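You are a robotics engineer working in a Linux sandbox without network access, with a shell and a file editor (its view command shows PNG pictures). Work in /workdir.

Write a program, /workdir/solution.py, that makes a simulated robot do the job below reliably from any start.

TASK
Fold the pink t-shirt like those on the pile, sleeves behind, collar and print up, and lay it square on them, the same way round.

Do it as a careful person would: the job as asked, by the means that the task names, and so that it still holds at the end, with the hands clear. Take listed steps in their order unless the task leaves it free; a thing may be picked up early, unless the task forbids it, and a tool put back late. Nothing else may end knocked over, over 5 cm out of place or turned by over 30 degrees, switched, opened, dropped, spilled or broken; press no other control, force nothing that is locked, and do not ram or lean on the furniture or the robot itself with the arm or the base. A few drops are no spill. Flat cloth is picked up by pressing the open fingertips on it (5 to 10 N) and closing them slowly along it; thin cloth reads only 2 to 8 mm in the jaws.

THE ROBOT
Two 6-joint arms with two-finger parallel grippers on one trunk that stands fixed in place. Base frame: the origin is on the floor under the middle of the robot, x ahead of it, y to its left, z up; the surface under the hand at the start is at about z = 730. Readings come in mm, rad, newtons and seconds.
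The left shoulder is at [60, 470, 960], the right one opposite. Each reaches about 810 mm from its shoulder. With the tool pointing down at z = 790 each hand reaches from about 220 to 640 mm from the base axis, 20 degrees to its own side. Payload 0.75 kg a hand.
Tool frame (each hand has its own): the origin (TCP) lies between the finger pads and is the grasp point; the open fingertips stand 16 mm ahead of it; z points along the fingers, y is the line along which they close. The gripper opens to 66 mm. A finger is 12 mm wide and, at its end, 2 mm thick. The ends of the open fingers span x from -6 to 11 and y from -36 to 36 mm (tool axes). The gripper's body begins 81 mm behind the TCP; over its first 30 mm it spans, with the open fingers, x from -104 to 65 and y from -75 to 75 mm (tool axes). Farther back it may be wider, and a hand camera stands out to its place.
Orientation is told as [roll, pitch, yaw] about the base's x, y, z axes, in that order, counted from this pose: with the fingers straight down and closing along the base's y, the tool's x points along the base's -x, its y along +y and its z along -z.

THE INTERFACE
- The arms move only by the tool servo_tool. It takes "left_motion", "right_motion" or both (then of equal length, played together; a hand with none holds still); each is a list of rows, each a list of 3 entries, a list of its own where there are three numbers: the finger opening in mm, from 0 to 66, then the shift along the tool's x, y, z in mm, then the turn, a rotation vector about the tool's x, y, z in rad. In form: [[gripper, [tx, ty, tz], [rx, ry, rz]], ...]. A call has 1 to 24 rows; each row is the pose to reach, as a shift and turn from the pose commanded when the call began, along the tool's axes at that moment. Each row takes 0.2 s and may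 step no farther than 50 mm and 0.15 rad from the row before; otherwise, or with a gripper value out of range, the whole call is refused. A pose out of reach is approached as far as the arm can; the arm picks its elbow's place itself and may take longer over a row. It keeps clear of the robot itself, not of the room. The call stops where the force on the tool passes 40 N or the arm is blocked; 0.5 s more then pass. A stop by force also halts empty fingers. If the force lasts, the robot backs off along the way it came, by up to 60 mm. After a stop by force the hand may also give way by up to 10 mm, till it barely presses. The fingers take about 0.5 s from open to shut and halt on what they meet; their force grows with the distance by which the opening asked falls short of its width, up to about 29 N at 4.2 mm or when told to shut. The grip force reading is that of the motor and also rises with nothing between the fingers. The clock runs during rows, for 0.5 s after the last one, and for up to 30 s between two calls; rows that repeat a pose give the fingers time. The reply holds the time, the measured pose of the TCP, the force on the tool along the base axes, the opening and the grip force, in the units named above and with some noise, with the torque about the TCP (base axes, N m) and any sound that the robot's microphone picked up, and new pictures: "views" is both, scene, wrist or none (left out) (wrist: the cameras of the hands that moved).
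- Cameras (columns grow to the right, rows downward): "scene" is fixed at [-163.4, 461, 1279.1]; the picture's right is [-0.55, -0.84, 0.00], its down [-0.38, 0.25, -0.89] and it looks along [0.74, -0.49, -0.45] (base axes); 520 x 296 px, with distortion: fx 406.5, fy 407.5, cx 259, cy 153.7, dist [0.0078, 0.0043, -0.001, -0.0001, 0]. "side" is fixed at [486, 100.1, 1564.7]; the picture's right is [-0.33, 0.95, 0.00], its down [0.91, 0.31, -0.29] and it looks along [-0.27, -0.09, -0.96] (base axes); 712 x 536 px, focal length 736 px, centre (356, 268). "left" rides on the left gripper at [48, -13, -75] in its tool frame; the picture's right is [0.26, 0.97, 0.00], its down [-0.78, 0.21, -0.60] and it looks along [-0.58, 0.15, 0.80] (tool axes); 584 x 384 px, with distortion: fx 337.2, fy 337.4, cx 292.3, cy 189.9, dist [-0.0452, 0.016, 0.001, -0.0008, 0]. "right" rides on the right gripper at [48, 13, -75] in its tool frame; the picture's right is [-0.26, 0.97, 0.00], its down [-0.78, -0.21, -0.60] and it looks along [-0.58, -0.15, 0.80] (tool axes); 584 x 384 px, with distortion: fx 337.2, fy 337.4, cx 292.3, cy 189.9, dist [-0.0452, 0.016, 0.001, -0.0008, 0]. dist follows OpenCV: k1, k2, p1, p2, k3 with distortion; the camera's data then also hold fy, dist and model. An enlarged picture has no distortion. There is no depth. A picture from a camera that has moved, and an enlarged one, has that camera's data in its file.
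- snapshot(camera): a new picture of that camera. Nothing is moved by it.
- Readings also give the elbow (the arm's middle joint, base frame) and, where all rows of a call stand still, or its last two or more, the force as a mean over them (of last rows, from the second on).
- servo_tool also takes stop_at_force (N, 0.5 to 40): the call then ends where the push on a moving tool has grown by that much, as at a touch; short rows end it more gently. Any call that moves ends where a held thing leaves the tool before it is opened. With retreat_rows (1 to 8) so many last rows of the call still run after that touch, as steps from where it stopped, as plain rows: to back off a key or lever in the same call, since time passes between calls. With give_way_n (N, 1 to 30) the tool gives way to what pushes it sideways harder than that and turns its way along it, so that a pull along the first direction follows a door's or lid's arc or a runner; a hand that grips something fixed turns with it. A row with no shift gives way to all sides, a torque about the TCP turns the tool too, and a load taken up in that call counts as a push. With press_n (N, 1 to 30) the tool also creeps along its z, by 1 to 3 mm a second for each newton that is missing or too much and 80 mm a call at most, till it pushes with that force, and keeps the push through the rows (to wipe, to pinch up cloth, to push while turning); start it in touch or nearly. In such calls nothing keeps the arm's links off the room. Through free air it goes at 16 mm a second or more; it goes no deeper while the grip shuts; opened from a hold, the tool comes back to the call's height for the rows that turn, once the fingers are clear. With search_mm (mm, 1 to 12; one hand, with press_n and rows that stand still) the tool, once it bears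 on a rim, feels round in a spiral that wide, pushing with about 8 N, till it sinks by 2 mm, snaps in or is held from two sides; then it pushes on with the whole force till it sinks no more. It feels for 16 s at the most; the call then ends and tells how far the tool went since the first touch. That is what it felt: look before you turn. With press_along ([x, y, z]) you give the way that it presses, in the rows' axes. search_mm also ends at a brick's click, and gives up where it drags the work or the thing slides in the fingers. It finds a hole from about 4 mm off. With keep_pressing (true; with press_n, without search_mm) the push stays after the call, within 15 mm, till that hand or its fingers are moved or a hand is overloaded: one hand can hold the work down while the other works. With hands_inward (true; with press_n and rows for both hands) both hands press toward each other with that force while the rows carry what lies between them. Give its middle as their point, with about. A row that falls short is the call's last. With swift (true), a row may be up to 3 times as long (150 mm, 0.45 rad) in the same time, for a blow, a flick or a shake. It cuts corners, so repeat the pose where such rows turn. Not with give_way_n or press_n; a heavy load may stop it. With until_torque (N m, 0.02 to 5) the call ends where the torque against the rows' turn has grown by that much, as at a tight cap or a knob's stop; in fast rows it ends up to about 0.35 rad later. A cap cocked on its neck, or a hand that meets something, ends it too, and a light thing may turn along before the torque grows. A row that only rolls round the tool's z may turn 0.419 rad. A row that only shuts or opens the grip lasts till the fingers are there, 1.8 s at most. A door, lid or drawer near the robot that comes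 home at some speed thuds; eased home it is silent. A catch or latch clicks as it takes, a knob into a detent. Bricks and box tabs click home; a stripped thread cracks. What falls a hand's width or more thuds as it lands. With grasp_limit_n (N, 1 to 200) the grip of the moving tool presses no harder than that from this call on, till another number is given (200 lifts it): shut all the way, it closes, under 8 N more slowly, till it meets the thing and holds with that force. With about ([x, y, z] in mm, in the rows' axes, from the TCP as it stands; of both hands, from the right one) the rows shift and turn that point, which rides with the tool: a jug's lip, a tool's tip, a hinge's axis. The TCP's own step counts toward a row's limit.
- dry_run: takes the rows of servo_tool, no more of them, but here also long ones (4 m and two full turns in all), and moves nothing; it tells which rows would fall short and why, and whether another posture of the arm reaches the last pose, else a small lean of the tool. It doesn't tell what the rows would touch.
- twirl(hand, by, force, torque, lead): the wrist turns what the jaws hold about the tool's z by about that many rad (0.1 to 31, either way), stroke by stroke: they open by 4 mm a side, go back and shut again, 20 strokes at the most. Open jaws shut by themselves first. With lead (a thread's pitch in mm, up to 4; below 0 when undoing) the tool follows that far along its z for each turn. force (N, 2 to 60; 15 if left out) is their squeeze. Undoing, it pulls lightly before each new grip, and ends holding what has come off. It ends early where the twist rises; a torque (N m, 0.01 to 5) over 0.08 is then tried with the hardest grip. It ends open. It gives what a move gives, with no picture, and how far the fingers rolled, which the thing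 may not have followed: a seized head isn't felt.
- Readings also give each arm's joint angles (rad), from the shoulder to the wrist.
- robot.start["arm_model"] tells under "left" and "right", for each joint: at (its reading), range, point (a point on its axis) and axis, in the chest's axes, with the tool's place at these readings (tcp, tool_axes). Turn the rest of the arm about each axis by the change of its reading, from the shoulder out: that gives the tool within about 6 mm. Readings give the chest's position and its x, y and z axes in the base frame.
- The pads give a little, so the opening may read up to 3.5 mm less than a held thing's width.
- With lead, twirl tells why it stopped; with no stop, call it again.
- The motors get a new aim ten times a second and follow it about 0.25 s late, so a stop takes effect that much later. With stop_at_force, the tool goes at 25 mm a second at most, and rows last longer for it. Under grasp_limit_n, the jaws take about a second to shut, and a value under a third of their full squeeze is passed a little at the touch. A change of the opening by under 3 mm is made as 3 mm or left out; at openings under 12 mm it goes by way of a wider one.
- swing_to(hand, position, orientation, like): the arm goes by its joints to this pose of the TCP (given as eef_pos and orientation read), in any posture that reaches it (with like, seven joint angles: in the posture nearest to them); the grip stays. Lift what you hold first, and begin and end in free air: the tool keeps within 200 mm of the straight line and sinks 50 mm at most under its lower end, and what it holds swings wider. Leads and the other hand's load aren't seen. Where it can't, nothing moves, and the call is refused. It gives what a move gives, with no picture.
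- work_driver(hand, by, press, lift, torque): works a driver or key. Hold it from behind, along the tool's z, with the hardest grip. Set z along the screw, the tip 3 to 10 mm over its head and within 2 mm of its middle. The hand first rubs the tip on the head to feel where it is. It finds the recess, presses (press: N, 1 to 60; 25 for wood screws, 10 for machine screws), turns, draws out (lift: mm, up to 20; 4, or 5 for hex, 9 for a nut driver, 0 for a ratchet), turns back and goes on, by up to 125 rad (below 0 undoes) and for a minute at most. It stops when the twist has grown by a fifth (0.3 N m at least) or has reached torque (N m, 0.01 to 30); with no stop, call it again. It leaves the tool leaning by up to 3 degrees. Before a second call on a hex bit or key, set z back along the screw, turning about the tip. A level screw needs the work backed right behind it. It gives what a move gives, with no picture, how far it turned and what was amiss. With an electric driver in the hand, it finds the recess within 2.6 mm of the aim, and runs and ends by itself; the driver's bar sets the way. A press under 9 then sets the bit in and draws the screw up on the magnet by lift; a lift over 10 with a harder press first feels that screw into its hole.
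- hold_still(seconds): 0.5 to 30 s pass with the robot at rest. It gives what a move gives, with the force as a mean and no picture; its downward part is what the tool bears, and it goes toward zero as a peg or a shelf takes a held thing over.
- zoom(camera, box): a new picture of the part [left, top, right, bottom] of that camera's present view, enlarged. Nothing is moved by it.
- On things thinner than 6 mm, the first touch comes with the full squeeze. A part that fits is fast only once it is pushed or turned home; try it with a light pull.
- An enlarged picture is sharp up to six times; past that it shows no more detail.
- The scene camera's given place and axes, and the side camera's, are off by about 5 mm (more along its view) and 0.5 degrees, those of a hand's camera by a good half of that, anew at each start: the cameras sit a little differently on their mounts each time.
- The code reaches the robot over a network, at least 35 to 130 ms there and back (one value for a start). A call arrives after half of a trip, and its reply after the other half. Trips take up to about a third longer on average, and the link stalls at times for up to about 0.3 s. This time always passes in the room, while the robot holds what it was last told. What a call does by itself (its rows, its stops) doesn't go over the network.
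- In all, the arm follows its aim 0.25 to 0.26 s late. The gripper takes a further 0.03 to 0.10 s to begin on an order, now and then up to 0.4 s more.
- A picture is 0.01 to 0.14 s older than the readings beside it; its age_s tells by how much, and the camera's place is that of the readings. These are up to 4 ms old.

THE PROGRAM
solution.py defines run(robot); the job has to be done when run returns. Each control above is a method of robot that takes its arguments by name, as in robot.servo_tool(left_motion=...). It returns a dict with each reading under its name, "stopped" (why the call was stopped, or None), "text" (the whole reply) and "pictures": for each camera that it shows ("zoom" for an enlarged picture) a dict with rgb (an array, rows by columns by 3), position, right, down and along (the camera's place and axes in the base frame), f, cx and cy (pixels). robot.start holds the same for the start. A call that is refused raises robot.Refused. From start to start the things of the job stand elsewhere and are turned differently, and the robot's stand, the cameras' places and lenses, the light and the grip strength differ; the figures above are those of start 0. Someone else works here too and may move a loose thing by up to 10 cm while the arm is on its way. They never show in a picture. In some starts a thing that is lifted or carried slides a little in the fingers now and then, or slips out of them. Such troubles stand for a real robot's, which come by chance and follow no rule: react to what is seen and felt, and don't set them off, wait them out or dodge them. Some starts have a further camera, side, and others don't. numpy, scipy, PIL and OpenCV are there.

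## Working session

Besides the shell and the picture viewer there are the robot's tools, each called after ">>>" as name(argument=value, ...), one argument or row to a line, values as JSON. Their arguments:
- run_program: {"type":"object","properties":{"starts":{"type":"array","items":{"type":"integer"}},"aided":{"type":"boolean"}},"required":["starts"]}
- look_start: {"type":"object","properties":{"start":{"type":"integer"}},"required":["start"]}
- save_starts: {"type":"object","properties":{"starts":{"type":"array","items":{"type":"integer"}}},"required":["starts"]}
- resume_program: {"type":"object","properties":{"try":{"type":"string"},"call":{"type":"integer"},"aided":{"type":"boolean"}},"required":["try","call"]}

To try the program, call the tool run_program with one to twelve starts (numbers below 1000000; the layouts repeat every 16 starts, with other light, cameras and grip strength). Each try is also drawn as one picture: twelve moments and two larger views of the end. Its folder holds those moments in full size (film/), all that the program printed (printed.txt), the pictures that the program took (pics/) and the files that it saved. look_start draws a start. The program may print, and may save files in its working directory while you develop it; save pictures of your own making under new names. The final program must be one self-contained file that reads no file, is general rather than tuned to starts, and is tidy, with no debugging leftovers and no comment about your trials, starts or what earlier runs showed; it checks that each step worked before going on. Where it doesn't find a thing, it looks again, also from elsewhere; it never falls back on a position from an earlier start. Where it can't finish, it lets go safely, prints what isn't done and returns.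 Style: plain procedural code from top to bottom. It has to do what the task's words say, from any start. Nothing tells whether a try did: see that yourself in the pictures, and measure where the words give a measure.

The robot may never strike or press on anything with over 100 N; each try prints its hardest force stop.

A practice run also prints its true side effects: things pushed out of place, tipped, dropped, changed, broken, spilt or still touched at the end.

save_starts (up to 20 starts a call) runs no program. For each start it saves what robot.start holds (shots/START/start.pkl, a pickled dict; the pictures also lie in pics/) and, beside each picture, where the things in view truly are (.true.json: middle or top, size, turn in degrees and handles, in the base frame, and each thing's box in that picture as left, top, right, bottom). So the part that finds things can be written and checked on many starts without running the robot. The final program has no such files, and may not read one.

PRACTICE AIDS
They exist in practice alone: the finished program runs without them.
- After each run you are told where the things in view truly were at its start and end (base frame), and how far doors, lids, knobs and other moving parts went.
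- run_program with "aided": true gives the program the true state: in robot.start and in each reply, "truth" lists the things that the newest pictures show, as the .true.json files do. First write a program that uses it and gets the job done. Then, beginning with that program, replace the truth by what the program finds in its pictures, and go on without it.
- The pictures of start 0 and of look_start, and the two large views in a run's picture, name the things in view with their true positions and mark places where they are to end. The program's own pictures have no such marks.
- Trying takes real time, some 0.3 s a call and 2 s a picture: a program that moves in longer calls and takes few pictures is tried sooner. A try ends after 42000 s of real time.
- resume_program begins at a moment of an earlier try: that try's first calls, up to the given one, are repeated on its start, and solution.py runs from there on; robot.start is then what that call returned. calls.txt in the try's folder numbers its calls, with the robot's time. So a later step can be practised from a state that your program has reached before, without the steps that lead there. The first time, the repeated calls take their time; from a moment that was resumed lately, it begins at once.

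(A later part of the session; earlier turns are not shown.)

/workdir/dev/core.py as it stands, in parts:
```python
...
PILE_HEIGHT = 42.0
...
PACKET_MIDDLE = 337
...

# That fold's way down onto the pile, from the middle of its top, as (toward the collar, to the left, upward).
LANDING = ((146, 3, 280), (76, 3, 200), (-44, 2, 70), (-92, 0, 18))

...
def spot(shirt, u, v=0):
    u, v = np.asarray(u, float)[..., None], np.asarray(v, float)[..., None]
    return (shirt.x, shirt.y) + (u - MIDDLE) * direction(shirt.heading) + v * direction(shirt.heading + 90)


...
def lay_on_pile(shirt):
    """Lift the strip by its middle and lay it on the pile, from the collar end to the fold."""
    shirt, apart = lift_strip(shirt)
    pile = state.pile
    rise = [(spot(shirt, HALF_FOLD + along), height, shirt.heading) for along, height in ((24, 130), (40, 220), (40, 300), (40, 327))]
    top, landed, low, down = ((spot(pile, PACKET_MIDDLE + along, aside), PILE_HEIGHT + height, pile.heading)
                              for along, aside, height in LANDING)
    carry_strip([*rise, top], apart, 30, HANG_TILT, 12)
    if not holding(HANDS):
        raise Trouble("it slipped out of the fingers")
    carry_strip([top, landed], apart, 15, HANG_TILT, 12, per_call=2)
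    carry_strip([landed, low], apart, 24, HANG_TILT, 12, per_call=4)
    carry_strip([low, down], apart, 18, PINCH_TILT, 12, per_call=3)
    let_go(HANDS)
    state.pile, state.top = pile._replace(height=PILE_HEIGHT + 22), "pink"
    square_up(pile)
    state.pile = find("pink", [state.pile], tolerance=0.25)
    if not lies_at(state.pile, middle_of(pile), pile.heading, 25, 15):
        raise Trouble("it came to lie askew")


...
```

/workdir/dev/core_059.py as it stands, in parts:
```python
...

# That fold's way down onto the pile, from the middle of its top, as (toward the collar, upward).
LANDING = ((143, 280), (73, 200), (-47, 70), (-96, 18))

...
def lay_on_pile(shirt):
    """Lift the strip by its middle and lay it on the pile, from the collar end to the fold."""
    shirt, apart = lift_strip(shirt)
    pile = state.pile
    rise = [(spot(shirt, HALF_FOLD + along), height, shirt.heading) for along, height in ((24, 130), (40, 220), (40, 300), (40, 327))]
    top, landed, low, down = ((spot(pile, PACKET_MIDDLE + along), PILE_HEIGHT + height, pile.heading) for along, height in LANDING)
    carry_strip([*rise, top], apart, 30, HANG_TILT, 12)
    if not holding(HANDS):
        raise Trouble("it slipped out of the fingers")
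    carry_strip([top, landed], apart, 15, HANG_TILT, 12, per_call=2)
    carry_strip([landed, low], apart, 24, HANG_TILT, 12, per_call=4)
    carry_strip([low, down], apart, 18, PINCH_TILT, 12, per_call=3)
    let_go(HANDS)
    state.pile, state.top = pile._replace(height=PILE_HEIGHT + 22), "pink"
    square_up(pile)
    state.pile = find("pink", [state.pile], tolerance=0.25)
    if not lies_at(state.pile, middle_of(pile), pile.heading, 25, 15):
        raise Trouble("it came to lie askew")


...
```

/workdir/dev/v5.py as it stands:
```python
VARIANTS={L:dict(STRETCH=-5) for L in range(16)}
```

>>> run_program(
  starts=[130,131,132,133,134,135,136,137,138,139,140,141],
  aided=true,
)

```text
start 130: the program ran to its end; ended at 190 s after 170 calls; force stops 0; side effects: none; picture: runs/060_start130/film.png
truly, at the start (base frame, mm): stencilled pink t-shirt middle [446.0, -35.0, 732.0], its own corners (two of the hem, then the upper outer ends) [[213.0, 130.0, 732.0], [216.0, -203.0, 732.0], [563.0, -286.0, 733.0], [559.0, 218.0, 733.0]], the middle of its top edge [649.0, -33.0, 732.0], 100% lying open; folded green t-shirt middle [422.0, -545.0, 761.0], turned -60.0 degrees; folded yellow t-shirt middle [428.0, -540.0, 740.0], turned -62.0 degrees
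truly, at the end (base frame, mm): stencilled pink t-shirt middle [392.0, -548.0, 789.0], its own corners (two of the hem, then the upper outer ends) [[438.0, -516.0, 773.0], [460.0, -543.0, 778.0], [425.0, -479.0, 797.0], [442.0, -532.0, 775.0]], the middle of its top edge [489.0, -491.0, 777.0], 27% lying open; folded green t-shirt middle [412.0, -539.0, 761.0], turned -55.0 degrees; folded yellow t-shirt middle [417.0, -533.0, 740.0], turned -58.0 degrees
L 2 {'STRETCH': -5}
t 190.2

start 131: the program ran to its end; ended at 189 s after 165 calls; force stops 0; side effects: none; picture: runs/060_start131/film.png
truly, at the start (base frame, mm): stencilled pink t-shirt middle [424.0, 12.0, 732.0], its own corners (two of the hem, then the upper outer ends) [[192.0, 177.0, 732.0], [193.0, -156.0, 732.0], [540.0, -240.0, 733.0], [537.0, 265.0, 733.0]], the middle of its top edge [627.0, 13.0, 732.0], 100% lying open; folded green t-shirt middle [439.0, -446.0, 761.0], turned -109.0 degrees; folded yellow t-shirt middle [449.0, -443.0, 740.0], turned -112.0 degrees
truly, at the end (base frame, mm): stencilled pink t-shirt middle [448.0, -428.0, 788.0], its own corners (two of the hem, then the upper outer ends) [[537.0, -431.0, 774.0], [512.0, -470.0, 786.0], [526.0, -411.0, 791.0], [480.0, -485.0, 795.0]], the middle of its top edge [560.0, -437.0, 774.0], 26% lying open; folded green t-shirt middle [455.0, -443.0, 761.0], turned -107.0 degrees; folded yellow t-shirt middle [466.0, -441.0, 740.0], turned -109.0 degrees
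L 3 {'STRETCH': -5}
t 189.0

start 132: the program ran to its end; ended at 181 s after 159 calls; force stops 0; side effects: none; picture: runs/060_start132/film.png
truly, at the start (base frame, mm): stencilled pink t-shirt middle [428.0, 103.0, 732.0], its own corners (two of the hem, then the upper outer ends) [[196.0, 269.0, 732.0], [197.0, -64.0, 732.0], [544.0, -149.0, 733.0], [542.0, 356.0, 733.0]], the middle of its top edge [631.0, 104.0, 732.0], 100% lying open; folded green t-shirt middle [378.0, -385.0, 761.0], turned -91.0 degrees; folded yellow t-shirt middle [388.0, -383.0, 740.0], turned -93.0 degrees
truly, at the end (base frame, mm): stencilled pink t-shirt middle [375.0, -381.0, 788.0], its own corners (two of the hem, then the upper outer ends) [[427.0, -383.0, 779.0], [407.0, -455.0, 776.0], [436.0, -338.0, 790.0], [435.0, -403.0, 772.0]], the middle of its top edge [496.0, -398.0, 773.0], 28% lying open; folded green t-shirt middle [385.0, -390.0, 761.0], turned -95.0 degrees; folded yellow t-shirt middle [396.0, -392.0, 740.0], turned -98.0 degrees; shut orange tin middle [308.0, -658.0, 740.0], turned -110.0 degrees
L 4 {'STRETCH': -5}
t 181.0

start 133: the program ran to its end; ended at 221 s after 191 calls; force stops 0; side effects: none; picture: runs/060_start133/film.png
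truly, at the start (base frame, mm): stencilled pink t-shirt middle [497.0, -88.0, 732.0], its own corners (two of the hem, then the upper outer ends) [[298.0, 116.0, 732.0], [240.0, -212.0, 732.0], [567.0, -356.0, 733.0], [653.0, 141.0, 733.0]], the middle of its top edge [697.0, -123.0, 732.0], 100% lying open; folded green t-shirt middle [502.0, -547.0, 761.0], turned -69.0 degrees; folded yellow t-shirt middle [511.0, -538.0, 740.0], turned -72.0 degrees
truly, at the end (base frame, mm): stencilled pink t-shirt middle [516.0, -536.0, 788.0], its own corners (two of the hem, then the upper outer ends) [[561.0, -452.0, 776.0], [583.0, -524.0, 776.0], [557.0, -478.0, 781.0], [566.0, -557.0, 785.0]], the middle of its top edge [607.0, -494.0, 773.0], 26% lying open; folded green t-shirt middle [527.0, -534.0, 761.0], turned -64.0 degrees; folded yellow t-shirt middle [532.0, -529.0, 740.0], turned -67.0 degrees
L 5 {'STRETCH': -5}
t 220.9

start 134: the program ran to its end; ended at 176 s after 160 calls; force stops 0; side effects: none; picture: runs/060_start134/film.png
truly, at the start (base frame, mm): stencilled pink t-shirt middle [465.0, 115.0, 732.0], its own corners (two of the hem, then the upper outer ends) [[226.0, 271.0, 732.0], [242.0, -62.0, 732.0], [592.0, -131.0, 733.0], [568.0, 373.0, 733.0]], the middle of its top edge [668.0, 125.0, 732.0], 100% lying open
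truly, at the end (base frame, mm): stencilled pink t-shirt middle [379.0, -387.0, 788.0], its own corners (two of the hem, then the upper outer ends) [[440.0, -395.0, 773.0], [432.0, -452.0, 781.0], [443.0, -359.0, 787.0], [407.0, -411.0, 778.0]], the middle of its top edge [508.0, -408.0, 785.0], 26% lying open; folded green t-shirt middle [390.0, -389.0, 761.0], turned -102.0 degrees; folded yellow t-shirt middle [400.0, -391.0, 740.0], turned -105.0 degrees; shut orange tin middle [308.0, -658.0, 740.0], turned -110.0 degrees
L 6 {'STRETCH': -5}
t 176.2

start 135: the program ran to its end; ended at 166 s after 155 calls; force stops 0; side effects: none; picture: runs/060_start135/film.png
truly, at the start (base frame, mm): stencilled pink t-shirt middle [463.0, 129.0, 732.0], its own corners (two of the hem, then the upper outer ends) [[204.0, 248.0, 732.0], [268.0, -79.0, 732.0], [624.0, -96.0, 732.0], [527.0, 399.0, 733.0]], the middle of its top edge [662.0, 169.0, 732.0], 100% lying open; folded green t-shirt middle [440.0, -347.0, 761.0], turned -86.0 degrees; folded yellow t-shirt middle [452.0, -340.0, 740.0], turned -89.0 degrees
truly, at the end (base frame, mm): stencilled pink t-shirt middle [436.0, -340.0, 789.0], its own corners (two of the hem, then the upper outer ends) [[509.0, -322.0, 773.0], [508.0, -349.0, 783.0], [490.0, -298.0, 795.0], [463.0, -321.0, 792.0]], the middle of its top edge [549.0, -335.0, 783.0], 24% lying open; folded green t-shirt middle [453.0, -338.0, 761.0], turned -85.0 degrees; folded yellow t-shirt middle [465.0, -332.0, 740.0], turned -87.0 degrees; shut orange tin middle [308.0, -608.0, 740.0], turned -110.0 degrees; shut green tin middle [357.0, -675.0, 740.0], turned -85.0 degrees; shut purple tin middle [250.0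, -670.0, 740.0], turned -78.0 degrees
L 7 {'STRETCH': -5}
t 165.9

start 136: the program ran to its end; ended at 180 s after 173 calls; force stops 0; side effects: none; picture: runs/060_start136/film.png
truly, at the start (base frame, mm): stencilled pink t-shirt middle [417.0, -122.0, 732.0], its own corners (two of the hem, then the upper outer ends) [[180.0, 37.0, 732.0], [191.0, -295.0, 732.0], [540.0, -370.0, 733.0], [522.0, 134.0, 732.0]], the middle of its top edge [620.0, -115.0, 732.0], 100% lying open; folded green t-shirt middle [430.0, -580.0, 761.0], turned -84.0 degrees; folded yellow t-shirt middle [442.0, -571.0, 740.0], turned -87.0 degrees
truly, at the end (base frame, mm): stencilled pink t-shirt middle [434.0, -574.0, 786.0], its own corners (two of the hem, then the upper outer ends) [[507.0, -499.0, 773.0], [525.0, -615.0, 775.0], [487.0, -545.0, 783.0], [484.0, -576.0, 786.0]], the middle of its top edge [545.0, -591.0, 773.0], 27% lying open; folded green t-shirt middle [444.0, -570.0, 761.0], turned -86.0 degrees; folded yellow t-shirt middle [457.0, -562.0, 740.0], turned -88.0 degrees
L 8 {'STRETCH': -5}
t 180.2

start 137: the program ran to its end; ended at 176 s after 159 calls; force stops 0; side effects: none; picture: runs/060_start137/film.png
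truly, at the start (base frame, mm): stencilled pink t-shirt middle [440.0, 121.0, 732.0], its own corners (two of the hem, then the upper outer ends) [[242.0, 326.0, 732.0], [183.0, -2.0, 732.0], [508.0, -148.0, 733.0], [598.0, 349.0, 733.0]], the middle of its top edge [640.0, 85.0, 732.0], 100% lying open; folded green t-shirt middle [495.0, -423.0, 761.0], turned -115.0 degrees
truly, at the end (base frame, mm): stencilled pink t-shirt middle [483.0, -412.0, 787.0], its own corners (two of the hem, then the upper outer ends) [[546.0, -416.0, 776.0], [535.0, -456.0, 774.0], [553.0, -393.0, 796.0], [540.0, -456.0, 773.0]], the middle of its top edge [599.0, -445.0, 773.0], 28% lying open; folded green t-shirt middle [488.0, -423.0, 761.0], turned -105.0 degrees; folded yellow t-shirt middle [497.0, -421.0, 740.0], turned -108.0 degrees; shut orange tin middle [308.0, -658.0, 740.0], turned -110.0 degrees
L 9 {'STRETCH': -5}
t 175.5

start 138: the program ran to its end; ended at 180 s after 169 calls; force stops 0; side effects: none; picture: runs/060_start138/film.png
truly, at the start (base frame, mm): stencilled pink t-shirt middle [424.0, 167.0, 732.0], its own corners (two of the hem, then the upper outer ends) [[194.0, 335.0, 732.0], [191.0, 2.0, 732.0], [537.0, -86.0, 733.0], [541.0, 418.0, 733.0]], the middle of its top edge [627.0, 166.0, 732.0], 100% lying open; folded green t-shirt middle [399.0, -294.0, 761.0], turned -107.0 degrees; folded yellow t-shirt middle [408.0, -292.0, 740.0], turned -110.0 degrees
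truly, at the end (base frame, mm): stencilled pink t-shirt middle [391.0, -298.0, 790.0], its own corners (two of the hem, then the upper outer ends) [[467.0, -280.0, 773.0], [442.0, -372.0, 783.0], [452.0, -270.0, 796.0], [453.0, -311.0, 773.0]], the middle of its top edge [489.0, -329.0, 776.0], 26% lying open; folded green t-shirt middle [398.0, -302.0, 761.0], turned -102.0 degrees; folded yellow t-shirt middle [407.0, -302.0, 740.0], turned -104.0 degrees; shut orange tin middle [308.0, -608.0, 740.0], turned -110.0 degrees; shut green tin middle [357.0, -675.0, 740.0], turned -85.0 degrees; shut purple tin middle [250.0, -670.0, 740.0], turned -78.0 degrees
L 10 {'STRETCH': -5}
t 179.7

start 139: the program ran to its end; ended at 206 s after 197 calls; force stops 0; side effects: none; picture: runs/060_start139/film.png
truly, at the start (base frame, mm): stencilled pink t-shirt middle [464.0, -64.0, 732.0], its own corners (two of the hem, then the upper outer ends) [[233.0, 103.0, 732.0], [232.0, -230.0, 732.0], [579.0, -316.0, 733.0], [579.0, 188.0, 733.0]], the middle of its top edge [667.0, -64.0, 732.0], 100% lying open; folded green t-shirt middle [453.0, -517.0, 761.0], turned -89.0 degrees; folded yellow t-shirt middle [463.0, -514.0, 740.0], turned -92.0 degrees
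truly, at the end (base frame, mm): stencilled pink t-shirt middle [457.0, -511.0, 790.0], its own corners (two of the hem, then the upper outer ends) [[543.0, -504.0, 777.0], [549.0, -572.0, 775.0], [508.0, -481.0, 800.0], [489.0, -576.0, 792.0]], the middle of its top edge [551.0, -509.0, 773.0], 22% lying open; folded green t-shirt middle [470.0, -505.0, 761.0], turned -89.0 degrees; folded yellow t-shirt middle [481.0, -502.0, 740.0], turned -92.0 degrees
L 11 {'STRETCH': -5}
t 205.7

start 140: the program ran to its end; ended at 201 s after 178 calls; force stops 0; side effects: none; picture: runs/060_start140/film.png
truly, at the start (base frame, mm): stencilled pink t-shirt middle [481.0, 138.0, 732.0], its own corners (two of the hem, then the upper outer ends) [[270.0, 330.0, 732.0], [232.0, -1.0, 732.0], [567.0, -125.0, 733.0], [623.0, 376.0, 733.0]], the middle of its top edge [683.0, 116.0, 732.0], 100% lying open
truly, at the end (base frame, mm): stencilled pink t-shirt middle [546.0, -380.0, 787.0], its own corners (two of the hem, then the upper outer ends) [[615.0, -372.0, 778.0], [625.0, -422.0, 782.0], [602.0, -358.0, 801.0], [592.0, -410.0, 784.0]], the middle of its top edge [656.0, -394.0, 773.0], 27% lying open; folded green t-shirt middle [560.0, -386.0, 761.0], turned -96.0 degrees; folded yellow t-shirt middle [559.0, -387.0, 740.0], turned -96.0 degrees; shut orange tin middle [358.0, -658.0, 740.0], turned -110.0 degrees; shut purple tin middle [300.0, -720.0, 740.0], turned -78.0 degrees
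L 12 {'STRETCH': -5}
t 200.9

start 141: the program ran to its end; ended at 207 s after 187 calls; force stops 0; side effects: none; picture: runs/060_start141/film.png
truly, at the start (base frame, mm): stencilled pink t-shirt middle [499.0, -105.0, 732.0], its own corners (two of the hem, then the upper outer ends) [[305.0, 103.0, 732.0], [239.0, -223.0, 732.0], [562.0, -375.0, 733.0], [661.0, 120.0, 733.0]], the middle of its top edge [698.0, -145.0, 732.0], 100% lying open; folded green t-shirt middle [474.0, -528.0, 761.0], turned -60.0 degrees; folded yellow t-shirt middle [480.0, -524.0, 740.0], turned -63.0 degrees
truly, at the end (base frame, mm): stencilled pink t-shirt middle [454.0, -539.0, 789.0], its own corners (two of the hem, then the upper outer ends) [[511.0, -496.0, 776.0], [517.0, -494.0, 780.0], [453.0, -462.0, 787.0], [535.0, -519.0, 785.0]], the middle of its top edge [544.0, -474.0, 773.0], 25% lying open; folded green t-shirt middle [475.0, -541.0, 761.0], turned -58.0 degrees; folded yellow t-shirt middle [480.0, -536.0, 740.0], turned -60.0 degrees
L 13 {'STRETCH': -5}
t 206.9
```

```bash
cd /workdir/dev; rm -f a.png; python3 hs.py 060; python3 h1.py 060
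```

```text
12
  strip hemL v  -0±14 u-201 z -21± 3 | hemR v -38± 8 u-207 z -21± 2 | slvL v -33±35 u 139 z -21± 3 | slvR v  42± 9 u 136 z -17± 2 | neck v   6±11 u 217 z -20± 2
    130 hemL v  25±20 u-118 z-121± 1 | hemR v -20±11 u-124 z-121± 1 | slvL v -35±32 u  55 z-122± 1 | slvR v  41±10 u  61 z-110± 3 | neck v  -2±14 u 144 z-121± 1
    top hemL v  15±21 u -16 z-191±10 | hemR v -22±16 u  -7 z-199± 9 | slvL v -20±18 u -10 z-159±14 | slvR v  32± 8 u  11 z-141±10 | neck v  -2±15 u  27 z-203± 9
 landed hemL v  21±19 u -14 z-191± 9 | hemR v -27±16 u  -0 z-198± 5 | slvL v -20±18 u  -7 z-162±15 | slvR v  36± 9 u  11 z-143±10 | neck v   1±15 u  34 z-201± 8
    low hemL v  20±20 u 103 z -72± 2 | hemR v -33±19 u 111 z -69± 2 | slvL v -22±19 u  89 z -63±10 | slvR v  34±10 u 107 z -56± 6 | neck v  -1±15 u 154 z -81±12
   down hemL v  21±24 u 148 z -15± 3 | hemR v -36±24 u 147 z -11± 5 | slvL v -21±21 u 127 z  -8± 8 | slvR v  40±14 u 134 z   2± 7 | neck v  -1±15 u 189 z -14± 5
060_130  24 -29 -53  42  -5 |  10 -16  -7  25  -1 |  -0 -35 -14  37  -9 | 194x227 w 162/180/193 edges L +4 R +0 N +8 F-10 out 10, 4 fill 0.86 neck  91, -4 h42 STRETCH:-5
060_131  23   1 -52  60  34 |  27  -4 -36  45  29 |  29 -14 -38  46  31 | 191x235 w 153/173/190 edges L+26 R-24 N+12 F -6 out 17, 1 fill 0.80 neck  97, 38 h39 STRETCH:-5
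060_132   9 -19 -24  29  -2 |  -0 -47 -21  28 -13 |   3 -69 -17  48  -9 | 196x250 w 162/174/196 edges L+16 R -8 N+12 F+10 out 19, 2 fill 0.84 neck 110,  3 h43 STRETCH:-5
060_133  69  -8 -11  38 -11 |  57  -7 -24  38  -1 |  67  -8 -32  44  11 | 195x232 w 161/166/194 edges L+10 R -4 N +2 F +0 out 19, 5 fill 0.82 neck  90,  1 h50 STRETCH:-5
060_134  14 -39 -56  54  11 |   5 -27 -21  41 -11 |   2 -54 -18  39   1 | 173x246 w 162/166/172 edges L-14 R -2 N +6 F+12 out  1, 6 fill 0.91 neck 119,  3 h46 STRETCH:-5
060_135  38 -18  46  42   8 |   9  -2  17  36  14 |   6 -22  11  30 -12 | 185x217 w 171/173/185 edges L -4 R +0 N +2 F-14 out  6, 4 fill 0.86 neck  93, -6 h53 STRETCH:-5
060_136  53 -29 -18  24 -24 |  62 -38  -9  24 -28 |  66 -51  -9  22 -28 | 209x224 w 158/181/208 edges L+14 R +6 N -6 F +0 out 14, 8 fill 0.81 neck  99,-29 h38 STRETCH:-5
060_137  25 -15 -57  49  -0 |   0 -19 -27  28  -8 |  13 -29 -28  37  -3 | 197x236 w 167/178/194 edges L+10 R -2 N -6 F+14 out 12, 7 fill 0.86 neck 114,  7 h38 STRETCH:-5
060_138  16 -32  -6  33 -18 |   7 -42  -5  28 -18 |  43 -54   8  48   1 | 196x213 w 166/168/183 edges L +6 R +2 N -4 F-12 out 17,10 fill 0.71 neck  93, -8 h47 CUT STRETCH:-5
060_139  12 -10 -70  32 -10 |   2 -35 -63  29   8 |  -6 -74 -75  19 -13 | 165x226 w 148/151/155 edges L-26 R +2 N +2 F -6 out  9, 6 fill 0.85 neck  80, -6 h53 STRETCH:-5
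060_140  23 -19 -58  41  -7 |   5 -21 -23  19  -2 |  18 -30 -22  30   1 | 198x225 w 175/184/196 edges L+16 R -6 N -8 F +4 out 11, 2 fill 0.87 neck  96,  3 h37 STRETCH:-5
060_141 -11 -26 -60  45   4 |   1  -1 -28  45   5 |  13  11 -20  73  14 | 203x233 w 155/165/190 edges L+24 R-10 N +2 F +2 out 28,10 fill 0.76 neck  94, 19 h42 STRETCH:-5
```

View /workdir/dev/a.png

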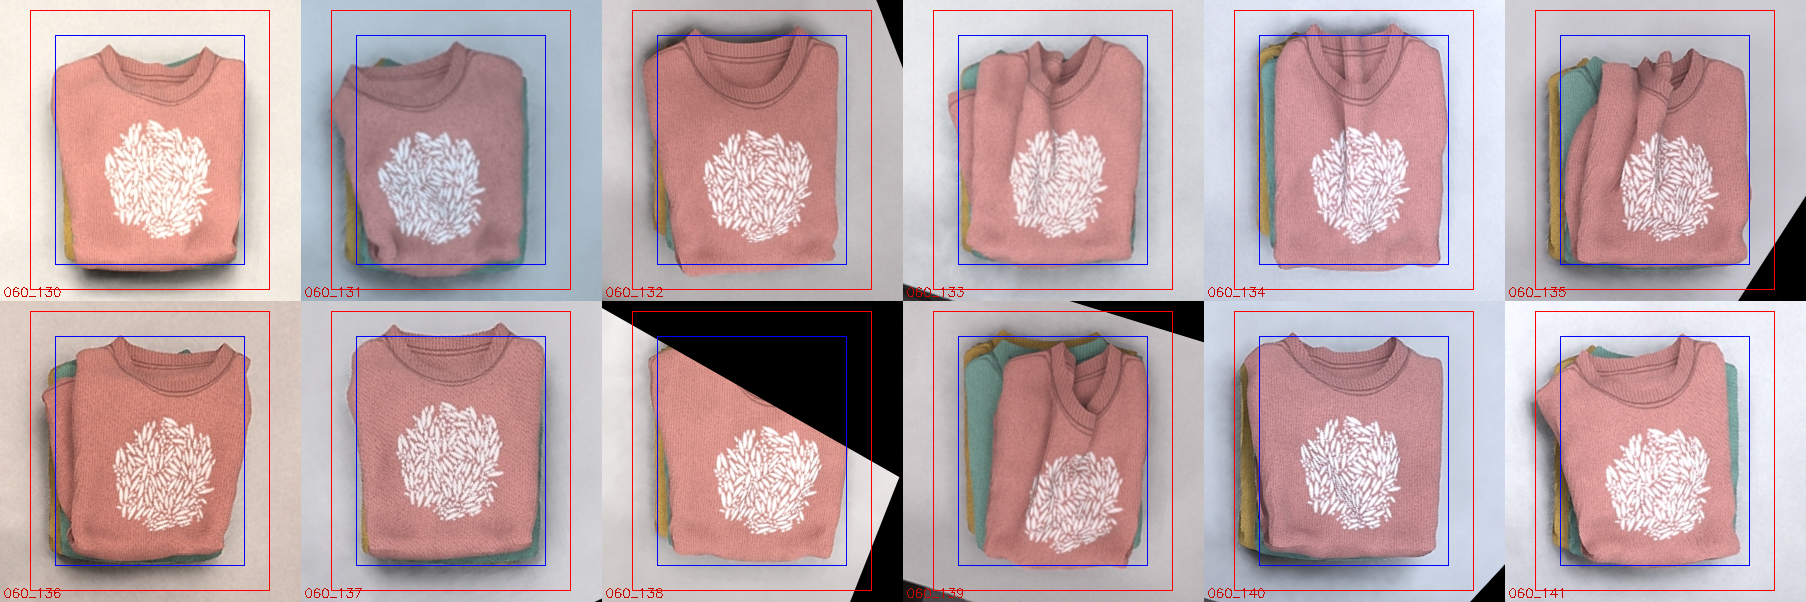

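```bash
cd /workdir/dev; rm -f a.png; python3 h1.py 059 | cut -d'|' -f4-
```

```text
 203x238 w 170/186/201 edges L +2 R+12 N+10 F -2 out  9, 8 fill 0.85 neck 101,-12 h32 
 216x233 w 178/196/213 edges L+22 R +6 N+10 F -6 out 13, 8 fill 0.84 neck 104, -5 h40 
 190x254 w 180/178/183 edges L-14 R+14 N+14 F+12 out  8, 5 fill 0.88 neck 110,-28 h40 
 199x230 w 182/190/198 edges L +2 R +8 N +8 F -6 out  2, 7 fill 0.88 neck  96, -4 h38 
 195x254 w 182/186/195 edges L -2 R +8 N+16 F +8 out  5, 4 fill 0.88 neck  96,-15 h39 
 175x230 w 165/168/172 edges L-16 R +2 N+16 F-14 out  2, 5 fill 0.90 neck  95,  5 h47 
 185x228 w 165/179/185 edges L -2 R -2 N +0 F -2 out  4, 3 fill 0.90 neck  98,-15 h37 
 186x234 w 165/174/184 edges L +4 R -6 N +4 F +0 out  7, 3 fill 0.88 neck  83, 16 h41 
 204x216 w 177/180/201 edges L +8 R +8 N -0 F-12 out 10, 8 fill 0.73 neck 102,-21 h34 CUT 
 178x244 w 161/162/177 edges L -8 R -2 N +8 F +6 out 10, 5 fill 0.86 neck  91,-11 h40 
 189x230 w 173/181/189 edges L +2 R -2 N -4 F +4 out  2, 5 fill 0.90 neck  96, -8 h42 
 202x231 w 170/180/201 edges L +8 R +6 N +6 F -4 out 16, 6 fill 0.84 neck  94,-12 h38 
```

View /workdir/dev/a.png

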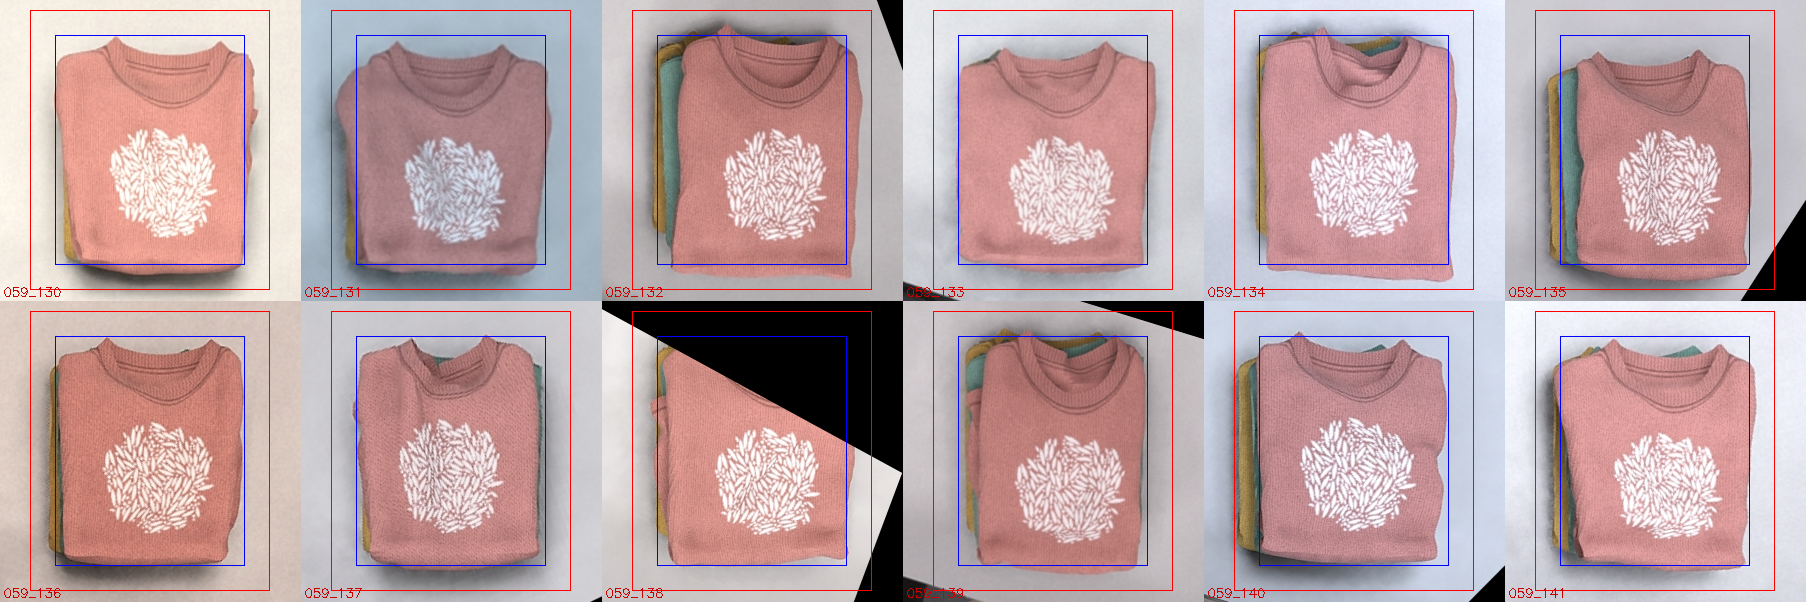

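```bash
cd /workdir/dev; python3 - <<'E'
s=open('core.py').read()
s=s.replace("""as (toward the collar, to the left, upward).
LANDING = ((146, 3, 280), (76, 3, 200), (-44, 2, 70), (-92, 0, 18))""","""as (toward the collar, upward).
LANDING = ((146, 280), (76, 200), (-44, 70), (-92, 18))""")
s=s.replace("""    top, landed, low, down = ((spot(pile, PACKET_MIDDLE + along, aside), PILE_HEIGHT + height, pile.heading)
                              for along, aside, height in LANDING)
""","""    top, landed, low, down = ((spot(pile, PACKET_MIDDLE + along), PILE_HEIGHT + height, pile.heading) for along, height in LANDING)
""")
open('core.py','w').write(s)
E
diff core.py core_059.py; echo 'VARIANTS={L:dict(STRETCH=4) for L in range(16)}' > v5.py; cat core.py tail.py v5.py > ../solution.py; python3 -c "import ast;ast.parse(open('../solution.py').read())"
```

```text
57c57
< HALF_FOLD, GRIP_TURN = 214, -4
---
> HALF_FOLD, GRIP_TURN = 210, -3
59d58
< STRETCH = 1
62c61
< LANDING = ((146, 280), (76, 200), (-44, 70), (-92, 18))
---
> LANDING = ((143, 280), (73, 200), (-47, 70), (-96, 18))
749c748
<             apart = np.linalg.norm(pose("left")[0] - pose("right")[0]) / 2 + STRETCH
---
>             apart = np.linalg.norm(pose("left")[0] - pose("right")[0]) / 2 + 1
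```

>>> run_program(
  starts=[130,131,132,133,134,135,136,137,138,139,140,141],
  aided=true,
)

```text
start 130: the program ran to its end; ended at 175 s after 158 calls; force stops 0; side effects: none; picture: runs/061_start130/film.png
truly, at the start (base frame, mm): stencilled pink t-shirt middle [446.0, -35.0, 732.0], its own corners (two of the hem, then the upper outer ends) [[213.0, 130.0, 732.0], [216.0, -203.0, 732.0], [563.0, -286.0, 733.0], [559.0, 218.0, 733.0]], the middle of its top edge [649.0, -33.0, 732.0], 100% lying open; folded green t-shirt middle [422.0, -545.0, 761.0], turned -60.0 degrees; folded yellow t-shirt middle [428.0, -540.0, 740.0], turned -62.0 degrees
truly, at the end (base frame, mm): stencilled pink t-shirt middle [418.0, -537.0, 784.0], its own corners (two of the hem, then the upper outer ends) [[455.0, -466.0, 775.0], [523.0, -564.0, 777.0], [456.0, -483.0, 782.0], [477.0, -484.0, 773.0]], the middle of its top edge [532.0, -488.0, 773.0], 30% lying open; folded green t-shirt middle [430.0, -527.0, 761.0], turned -60.0 degrees; folded yellow t-shirt middle [438.0, -523.0, 740.0], turned -63.0 degrees
L 2 {'STRETCH': 4}
t 174.5

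start 131: the program ran to its end; ended at 180 s after 161 calls; force stops 0; side effects: none; picture: runs/061_start131/film.png
truly, at the start (base frame, mm): stencilled pink t-shirt middle [424.0, 12.0, 732.0], its own corners (two of the hem, then the upper outer ends) [[192.0, 177.0, 732.0], [193.0, -156.0, 732.0], [540.0, -240.0, 733.0], [537.0, 265.0, 733.0]], the middle of its top edge [627.0, 13.0, 732.0], 100% lying open; folded green t-shirt middle [439.0, -446.0, 761.0], turned -109.0 degrees; folded yellow t-shirt middle [449.0, -443.0, 740.0], turned -112.0 degrees
truly, at the end (base frame, mm): stencilled pink t-shirt middle [438.0, -440.0, 786.0], its own corners (two of the hem, then the upper outer ends) [[523.0, -461.0, 776.0], [497.0, -501.0, 781.0], [508.0, -424.0, 794.0], [489.0, -479.0, 778.0]], the middle of its top edge [548.0, -472.0, 774.0], 27% lying open; folded green t-shirt middle [447.0, -453.0, 761.0], turned -108.0 degrees; folded yellow t-shirt middle [458.0, -451.0, 740.0], turned -111.0 degrees
L 3 {'STRETCH': 4}
t 179.9

start 132: the program ran to its end; ended at 193 s after 161 calls; force stops 0; side effects: none; picture: runs/061_start132/film.png
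truly, at the start (base frame, mm): stencilled pink t-shirt middle [428.0, 103.0, 732.0], its own corners (two of the hem, then the upper outer ends) [[196.0, 269.0, 732.0], [197.0, -64.0, 732.0], [544.0, -149.0, 733.0], [542.0, 356.0, 733.0]], the middle of its top edge [631.0, 104.0, 732.0], 100% lying open; folded green t-shirt middle [378.0, -385.0, 761.0], turned -91.0 degrees; folded yellow t-shirt middle [388.0, -383.0, 740.0], turned -93.0 degrees
truly, at the end (base frame, mm): stencilled pink t-shirt middle [375.0, -381.0, 789.0], its own corners (two of the hem, then the upper outer ends) [[409.0, -363.0, 775.0], [433.0, -404.0, 776.0], [431.0, -337.0, 790.0], [422.0, -397.0, 777.0]], the middle of its top edge [497.0, -389.0, 778.0], 27% lying open; folded green t-shirt middle [387.0, -386.0, 761.0], turned -94.0 degrees; folded yellow t-shirt middle [397.0, -387.0, 740.0], turned -97.0 degrees; shut orange tin middle [308.0, -658.0, 740.0], turned -110.0 degrees
L 4 {'STRETCH': 4}
t 192.7

start 133: the program ran to its end; ended at 205 s after 176 calls; force stops 0; side effects: none; picture: runs/061_start133/film.png
truly, at the start (base frame, mm): stencilled pink t-shirt middle [497.0, -88.0, 732.0], its own corners (two of the hem, then the upper outer ends) [[298.0, 116.0, 732.0], [240.0, -212.0, 732.0], [567.0, -356.0, 733.0], [653.0, 141.0, 733.0]], the middle of its top edge [697.0, -123.0, 732.0], 100% lying open; folded green t-shirt middle [502.0, -547.0, 761.0], turned -69.0 degrees; folded yellow t-shirt middle [511.0, -538.0, 740.0], turned -72.0 degrees
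truly, at the end (base frame, mm): stencilled pink t-shirt middle [501.0, -544.0, 786.0], its own corners (two of the hem, then the upper outer ends) [[563.0, -495.0, 773.0], [589.0, -563.0, 776.0], [557.0, -490.0, 787.0], [551.0, -545.0, 776.0]], the middle of its top edge [612.0, -508.0, 773.0], 29% lying open; folded green t-shirt middle [510.0, -540.0, 761.0], turned -69.0 degrees; folded yellow t-shirt middle [517.0, -530.0, 740.0], turned -72.0 degrees
L 5 {'STRETCH': 4}
t 205.3

start 134: the program ran to its end; ended at 180 s after 159 calls; force stops 0; side effects: none; picture: runs/061_start134/film.png
truly, at the start (base frame, mm): stencilled pink t-shirt middle [465.0, 115.0, 732.0], its own corners (two of the hem, then the upper outer ends) [[226.0, 271.0, 732.0], [242.0, -62.0, 732.0], [592.0, -131.0, 733.0], [568.0, 373.0, 733.0]], the middle of its top edge [668.0, 125.0, 732.0], 100% lying open
truly, at the end (base frame, mm): stencilled pink t-shirt middle [382.0, -376.0, 786.0], its own corners (two of the hem, then the upper outer ends) [[463.0, -350.0, 776.0], [419.0, -450.0, 777.0], [448.0, -347.0, 789.0], [441.0, -412.0, 772.0]], the middle of its top edge [509.0, -405.0, 772.0], 30% lying open; folded green t-shirt middle [393.0, -388.0, 761.0], turned -104.0 degrees; folded yellow t-shirt middle [402.0, -387.0, 740.0], turned -104.0 degrees; shut orange tin middle [308.0, -658.0, 740.0], turned -110.0 degrees
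L 6 {'STRETCH': 4}
t 179.5

start 135: the program ran to its end; ended at 166 s after 156 calls; force stops 0; side effects: none; picture: runs/061_start135/film.png
truly, at the start (base frame, mm): stencilled pink t-shirt middle [463.0, 129.0, 732.0], its own corners (two of the hem, then the upper outer ends) [[204.0, 248.0, 732.0], [268.0, -79.0, 732.0], [624.0, -96.0, 732.0], [527.0, 399.0, 733.0]], the middle of its top edge [662.0, 169.0, 732.0], 100% lying open; folded green t-shirt middle [440.0, -347.0, 761.0], turned -86.0 degrees; folded yellow t-shirt middle [452.0, -340.0, 740.0], turned -89.0 degrees
truly, at the end (base frame, mm): stencilled pink t-shirt middle [428.0, -330.0, 786.0], its own corners (two of the hem, then the upper outer ends) [[492.0, -283.0, 774.0], [499.0, -363.0, 775.0], [475.0, -278.0, 796.0], [483.0, -328.0, 778.0]], the middle of its top edge [542.0, -331.0, 773.0], 29% lying open; folded green t-shirt middle [441.0, -330.0, 761.0], turned -85.0 degrees; folded yellow t-shirt middle [454.0, -323.0, 740.0], turned -88.0 degrees; shut orange tin middle [308.0, -608.0, 740.0], turned -110.0 degrees; shut green tin middle [357.0, -675.0, 740.0], turned -85.0 degrees; shut purple tin middle [250.0, -670.0, 740.0], turned -78.0 degrees
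L 7 {'STRETCH': 4}
t 165.4

start 136: the program ran to its end; ended at 189 s after 173 calls; force stops 0; side effects: none; picture: runs/061_start136/film.png
truly, at the start (base frame, mm): stencilled pink t-shirt middle [417.0, -122.0, 732.0], its own corners (two of the hem, then the upper outer ends) [[180.0, 37.0, 732.0], [191.0, -295.0, 732.0], [540.0, -370.0, 733.0], [522.0, 134.0, 732.0]], the middle of its top edge [620.0, -115.0, 732.0], 100% lying open; folded green t-shirt middle [430.0, -580.0, 761.0], turned -84.0 degrees; folded yellow t-shirt middle [442.0, -571.0, 740.0], turned -87.0 degrees
truly, at the end (base frame, mm): stencilled pink t-shirt middle [441.0, -567.0, 790.0], its own corners (two of the hem, then the upper outer ends) [[517.0, -555.0, 778.0], [504.0, -582.0, 782.0], [481.0, -516.0, 789.0], [473.0, -597.0, 800.0]], the middle of its top edge [555.0, -551.0, 789.0], 25% lying open; folded green t-shirt middle [459.0, -567.0, 761.0], turned -84.0 degrees; folded yellow t-shirt middle [472.0, -560.0, 740.0], turned -87.0 degrees
L 8 {'STRETCH': 4}
t 188.5

start 137: the program ran to its end; ended at 176 s after 159 calls; force stops 0; side effects: none; picture: runs/061_start137/film.png
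truly, at the start (base frame, mm): stencilled pink t-shirt middle [440.0, 121.0, 732.0], its own corners (two of the hem, then the upper outer ends) [[242.0, 326.0, 732.0], [183.0, -2.0, 732.0], [508.0, -148.0, 733.0], [598.0, 349.0, 733.0]], the middle of its top edge [640.0, 85.0, 732.0], 100% lying open; folded green t-shirt middle [495.0, -423.0, 761.0], turned -115.0 degrees
truly, at the end (base frame, mm): stencilled pink t-shirt middle [471.0, -415.0, 786.0], its own corners (two of the hem, then the upper outer ends) [[555.0, -383.0, 777.0], [528.0, -510.0, 778.0], [532.0, -384.0, 794.0], [522.0, -459.0, 775.0]], the middle of its top edge [588.0, -453.0, 773.0], 29% lying open; folded green t-shirt middle [484.0, -423.0, 761.0], turned -103.0 degrees; folded yellow t-shirt middle [494.0, -424.0, 740.0], turned -106.0 degrees; shut orange tin middle [308.0, -658.0, 740.0], turned -110.0 degrees
L 9 {'STRETCH': 4}
t 175.7

start 138: the program ran to its end; ended at 193 s after 182 calls; force stops 0; side effects: none; picture: runs/061_start138/film.png
truly, at the start (base frame, mm): stencilled pink t-shirt middle [424.0, 167.0, 732.0], its own corners (two of the hem, then the upper outer ends) [[194.0, 335.0, 732.0], [191.0, 2.0, 732.0], [537.0, -86.0, 733.0], [541.0, 418.0, 733.0]], the middle of its top edge [627.0, 166.0, 732.0], 100% lying open; folded green t-shirt middle [399.0, -294.0, 761.0], turned -107.0 degrees; folded yellow t-shirt middle [408.0, -292.0, 740.0], turned -110.0 degrees
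truly, at the end (base frame, mm): stencilled pink t-shirt middle [390.0, -300.0, 788.0], its own corners (two of the hem, then the upper outer ends) [[465.0, -251.0, 776.0], [463.0, -349.0, 781.0], [457.0, -265.0, 789.0], [432.0, -296.0, 776.0]], the middle of its top edge [481.0, -347.0, 773.0], 27% lying open; folded green t-shirt middle [397.0, -300.0, 761.0], turned -102.0 degrees; folded yellow t-shirt middle [407.0, -301.0, 740.0], turned -105.0 degrees; shut orange tin middle [308.0, -608.0, 740.0], turned -110.0 degrees; shut green tin middle [357.0, -675.0, 740.0], turned -85.0 degrees; shut purple tin middle [250.0, -670.0, 740.0], turned -78.0 degrees
L 10 {'STRETCH': 4}
t 193.0

start 139: the program ran to its end; ended at 190 s after 182 calls; force stops 0; side effects: none; picture: runs/061_start139/film.png
truly, at the start (base frame, mm): stencilled pink t-shirt middle [464.0, -64.0, 732.0], its own corners (two of the hem, then the upper outer ends) [[233.0, 103.0, 732.0], [232.0, -230.0, 732.0], [579.0, -316.0, 733.0], [579.0, 188.0, 733.0]], the middle of its top edge [667.0, -64.0, 732.0], 100% lying open; folded green t-shirt middle [453.0, -517.0, 761.0], turned -89.0 degrees; folded yellow t-shirt middle [463.0, -514.0, 740.0], turned -92.0 degrees
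truly, at the end (base frame, mm): stencilled pink t-shirt middle [459.0, -511.0, 788.0], its own corners (two of the hem, then the upper outer ends) [[555.0, -469.0, 777.0], [532.0, -546.0, 776.0], [520.0, -461.0, 791.0], [506.0, -555.0, 787.0]], the middle of its top edge [569.0, -512.0, 775.0], 26% lying open; folded green t-shirt middle [477.0, -511.0, 761.0], turned -89.0 degrees; folded yellow t-shirt middle [487.0, -508.0, 740.0], turned -91.0 degrees
L 11 {'STRETCH': 4}
t 190.0

start 140: the program ran to its end; ended at 195 s after 170 calls; force stops 0; side effects: none; picture: runs/061_start140/film.png
truly, at the start (base frame, mm): stencilled pink t-shirt middle [481.0, 138.0, 732.0], its own corners (two of the hem, then the upper outer ends) [[270.0, 330.0, 732.0], [232.0, -1.0, 732.0], [567.0, -125.0, 733.0], [623.0, 376.0, 733.0]], the middle of its top edge [683.0, 116.0, 732.0], 100% lying open
truly, at the end (base frame, mm): stencilled pink t-shirt middle [511.0, -387.0, 786.0], its own corners (two of the hem, then the upper outer ends) [[583.0, -365.0, 775.0], [584.0, -443.0, 777.0], [585.0, -381.0, 788.0], [555.0, -389.0, 784.0]], the middle of its top edge [626.0, -400.0, 773.0], 28% lying open; folded green t-shirt middle [522.0, -383.0, 761.0], turned -96.0 degrees; folded yellow t-shirt middle [531.0, -388.0, 740.0], turned -97.0 degrees; shut orange tin middle [358.0, -658.0, 740.0], turned -110.0 degrees; shut purple tin middle [300.0, -720.0, 740.0], turned -78.0 degrees
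L 12 {'STRETCH': 4}
t 195.2

start 141: the program ran to its end; ended at 192 s after 179 calls; force stops 0; side effects: none; picture: runs/061_start141/film.png
truly, at the start (base frame, mm): stencilled pink t-shirt middle [499.0, -105.0, 732.0], its own corners (two of the hem, then the upper outer ends) [[305.0, 103.0, 732.0], [239.0, -223.0, 732.0], [562.0, -375.0, 733.0], [661.0, 120.0, 733.0]], the middle of its top edge [698.0, -145.0, 732.0], 100% lying open; folded green t-shirt middle [474.0, -528.0, 761.0], turned -60.0 degrees; folded yellow t-shirt middle [480.0, -524.0, 740.0], turned -63.0 degrees
truly, at the end (base frame, mm): stencilled pink t-shirt middle [488.0, -514.0, 786.0], its own corners (two of the hem, then the upper outer ends) [[550.0, -446.0, 778.0], [574.0, -497.0, 786.0], [522.0, -448.0, 797.0], [550.0, -492.0, 786.0]], the middle of its top edge [578.0, -465.0, 774.0], 27% lying open; folded green t-shirt middle [498.0, -514.0, 761.0], turned -60.0 degrees; folded yellow t-shirt middle [505.0, -509.0, 740.0], turned -63.0 degrees
L 13 {'STRETCH': 4}
t 192.0
```

```bash
cd /workdir/dev; rm -f a.png; python3 hs.py 061 | tail -4; python3 h1.py 061
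```

```text
    top hemL v  24±14 u -10 z-194±10 | hemR v -29±13 u  -3 z-194± 8 | slvL v -17±13 u  -7 z-159±10 | slvR v  31±11 u  17 z-145± 7 | neck v  -7±16 u  28 z-204± 9
 landed hemL v  30±14 u -11 z-191± 9 | hemR v -33±14 u  -2 z-195± 5 | slvL v -14±14 u  -7 z-162±10 | slvR v  36±12 u  13 z-146± 8 | neck v  -4±14 u  37 z-199± 5
    low hemL v  33±15 u 105 z -71± 2 | hemR v -41±19 u 110 z -69± 2 | slvL v -12±14 u  91 z -66± 8 | slvR v  38±13 u 106 z -58± 7 | neck v  -3±16 u 159 z -82±12
   down hemL v  36±16 u 149 z -15± 2 | hemR v -42±19 u 148 z -12± 4 | slvL v -11±16 u 130 z -11± 7 | slvR v  41±14 u 134 z   0± 4 | neck v  -3±14 u 191 z -16± 5
061_130  25 -29 -22  38 -20 |  36 -44  12  16 -14 |  39 -78  11  24 -19 | 217x232 w 175/189/217 edges L +6 R+22 N -2 F +4 out 20, 9 fill 0.83 neck 108,-18 h43 STRETCH:4
061_131  16 -17 -47  51  12 |   7 -19 -16  34  13 |  19 -26  -9  48  19 | 204x226 w 168/185/204 edges L+24 R -8 N +8 F-10 out 11, 8 fill 0.83 neck 101, 15 h37 STRETCH:4
061_132  46 -31 -20  39   3 |   7 -17 -19  27 -21 |  22 -18 -12  48   2 | 183x247 w 170/172/181 edges L -4 R -2 N +8 F+10 out  8, 3 fill 0.89 neck 108,  4 h45 STRETCH:4
061_133  23 -17 -53  38 -15 |  25 -32 -24  31  -6 |  22 -51 -19  28  -8 | 207x232 w 175/188/205 edges L +8 R+10 N +2 F +2 out  9,10 fill 0.86 neck 107, -7 h37 STRETCH:4
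061_134  34 -34 -43  64  18 |  36 -33 -21  41   5 |  59 -49  -7  56  16 | 205x254 w 183/188/197 edges L+18 R -2 N+10 F+14 out 13, 4 fill 0.87 neck 117, 11 h38 STRETCH:4
061_135  33 -23 -14  54   5 |  36 -13  -6  41  -2 |  46 -36  -0  49  -8 | 202x229 w 181/191/197 edges L +8 R +6 N +8 F -8 out  9, 3 fill 0.88 neck 100, -8 h35 STRETCH:4
061_136  13 -42 -43  48   8 |  -2 -11 -19  41  -1 |  13 -14 -28  52  15 | 181x222 w 165/171/181 edges L +2 R-10 N -4 F -2 out  5, 4 fill 0.87 neck  98,  6 h50 STRETCH:4
061_137  40 -20 -63  39  -5 |  40 -53 -41  29 -18 |  59 -71 -24  50  -2 | 199x237 w 175/186/199 edges L +4 R +6 N -4 F+12 out  6, 8 fill 0.88 neck 109, -6 h38 STRETCH:4
061_138  34 -49  -8  32 -16 |  32 -34  -5  17 -45 |  60 -35   9  46 -29 | 188x217 w 167/172/188 edges L -4 R +4 N -8 F -4 out  6, 9 fill 0.73 neck  91,-29 h41 CUT STRETCH:4
061_139  21 -36 -63  38   2 |  33 -26 -34  45  18 |  34 -43 -49  42 -10 | 190x240 w 161/177/189 edges L -4 R +4 N+14 F -4 out  8, 5 fill 0.86 neck  91, -2 h40 STRETCH:4
061_140  12 -41  18  42  -4 |  11 -44 -13  12 -13 |  25 -56  -2   7  -7 | 201x227 w 185/192/198 edges L +4 R +8 N-10 F +8 out  5, 6 fill 0.88 neck 104, -7 h38 STRETCH:4
061_141   8 -18 -41  49  -8 |  27 -23 -17  38   0 |  34 -26  -9  42  -2 | 217x222 w 171/186/216 edges L+20 R +8 N -6 F -2 out 22, 8 fill 0.81 neck  93,  2 h34 STRETCH:4
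```

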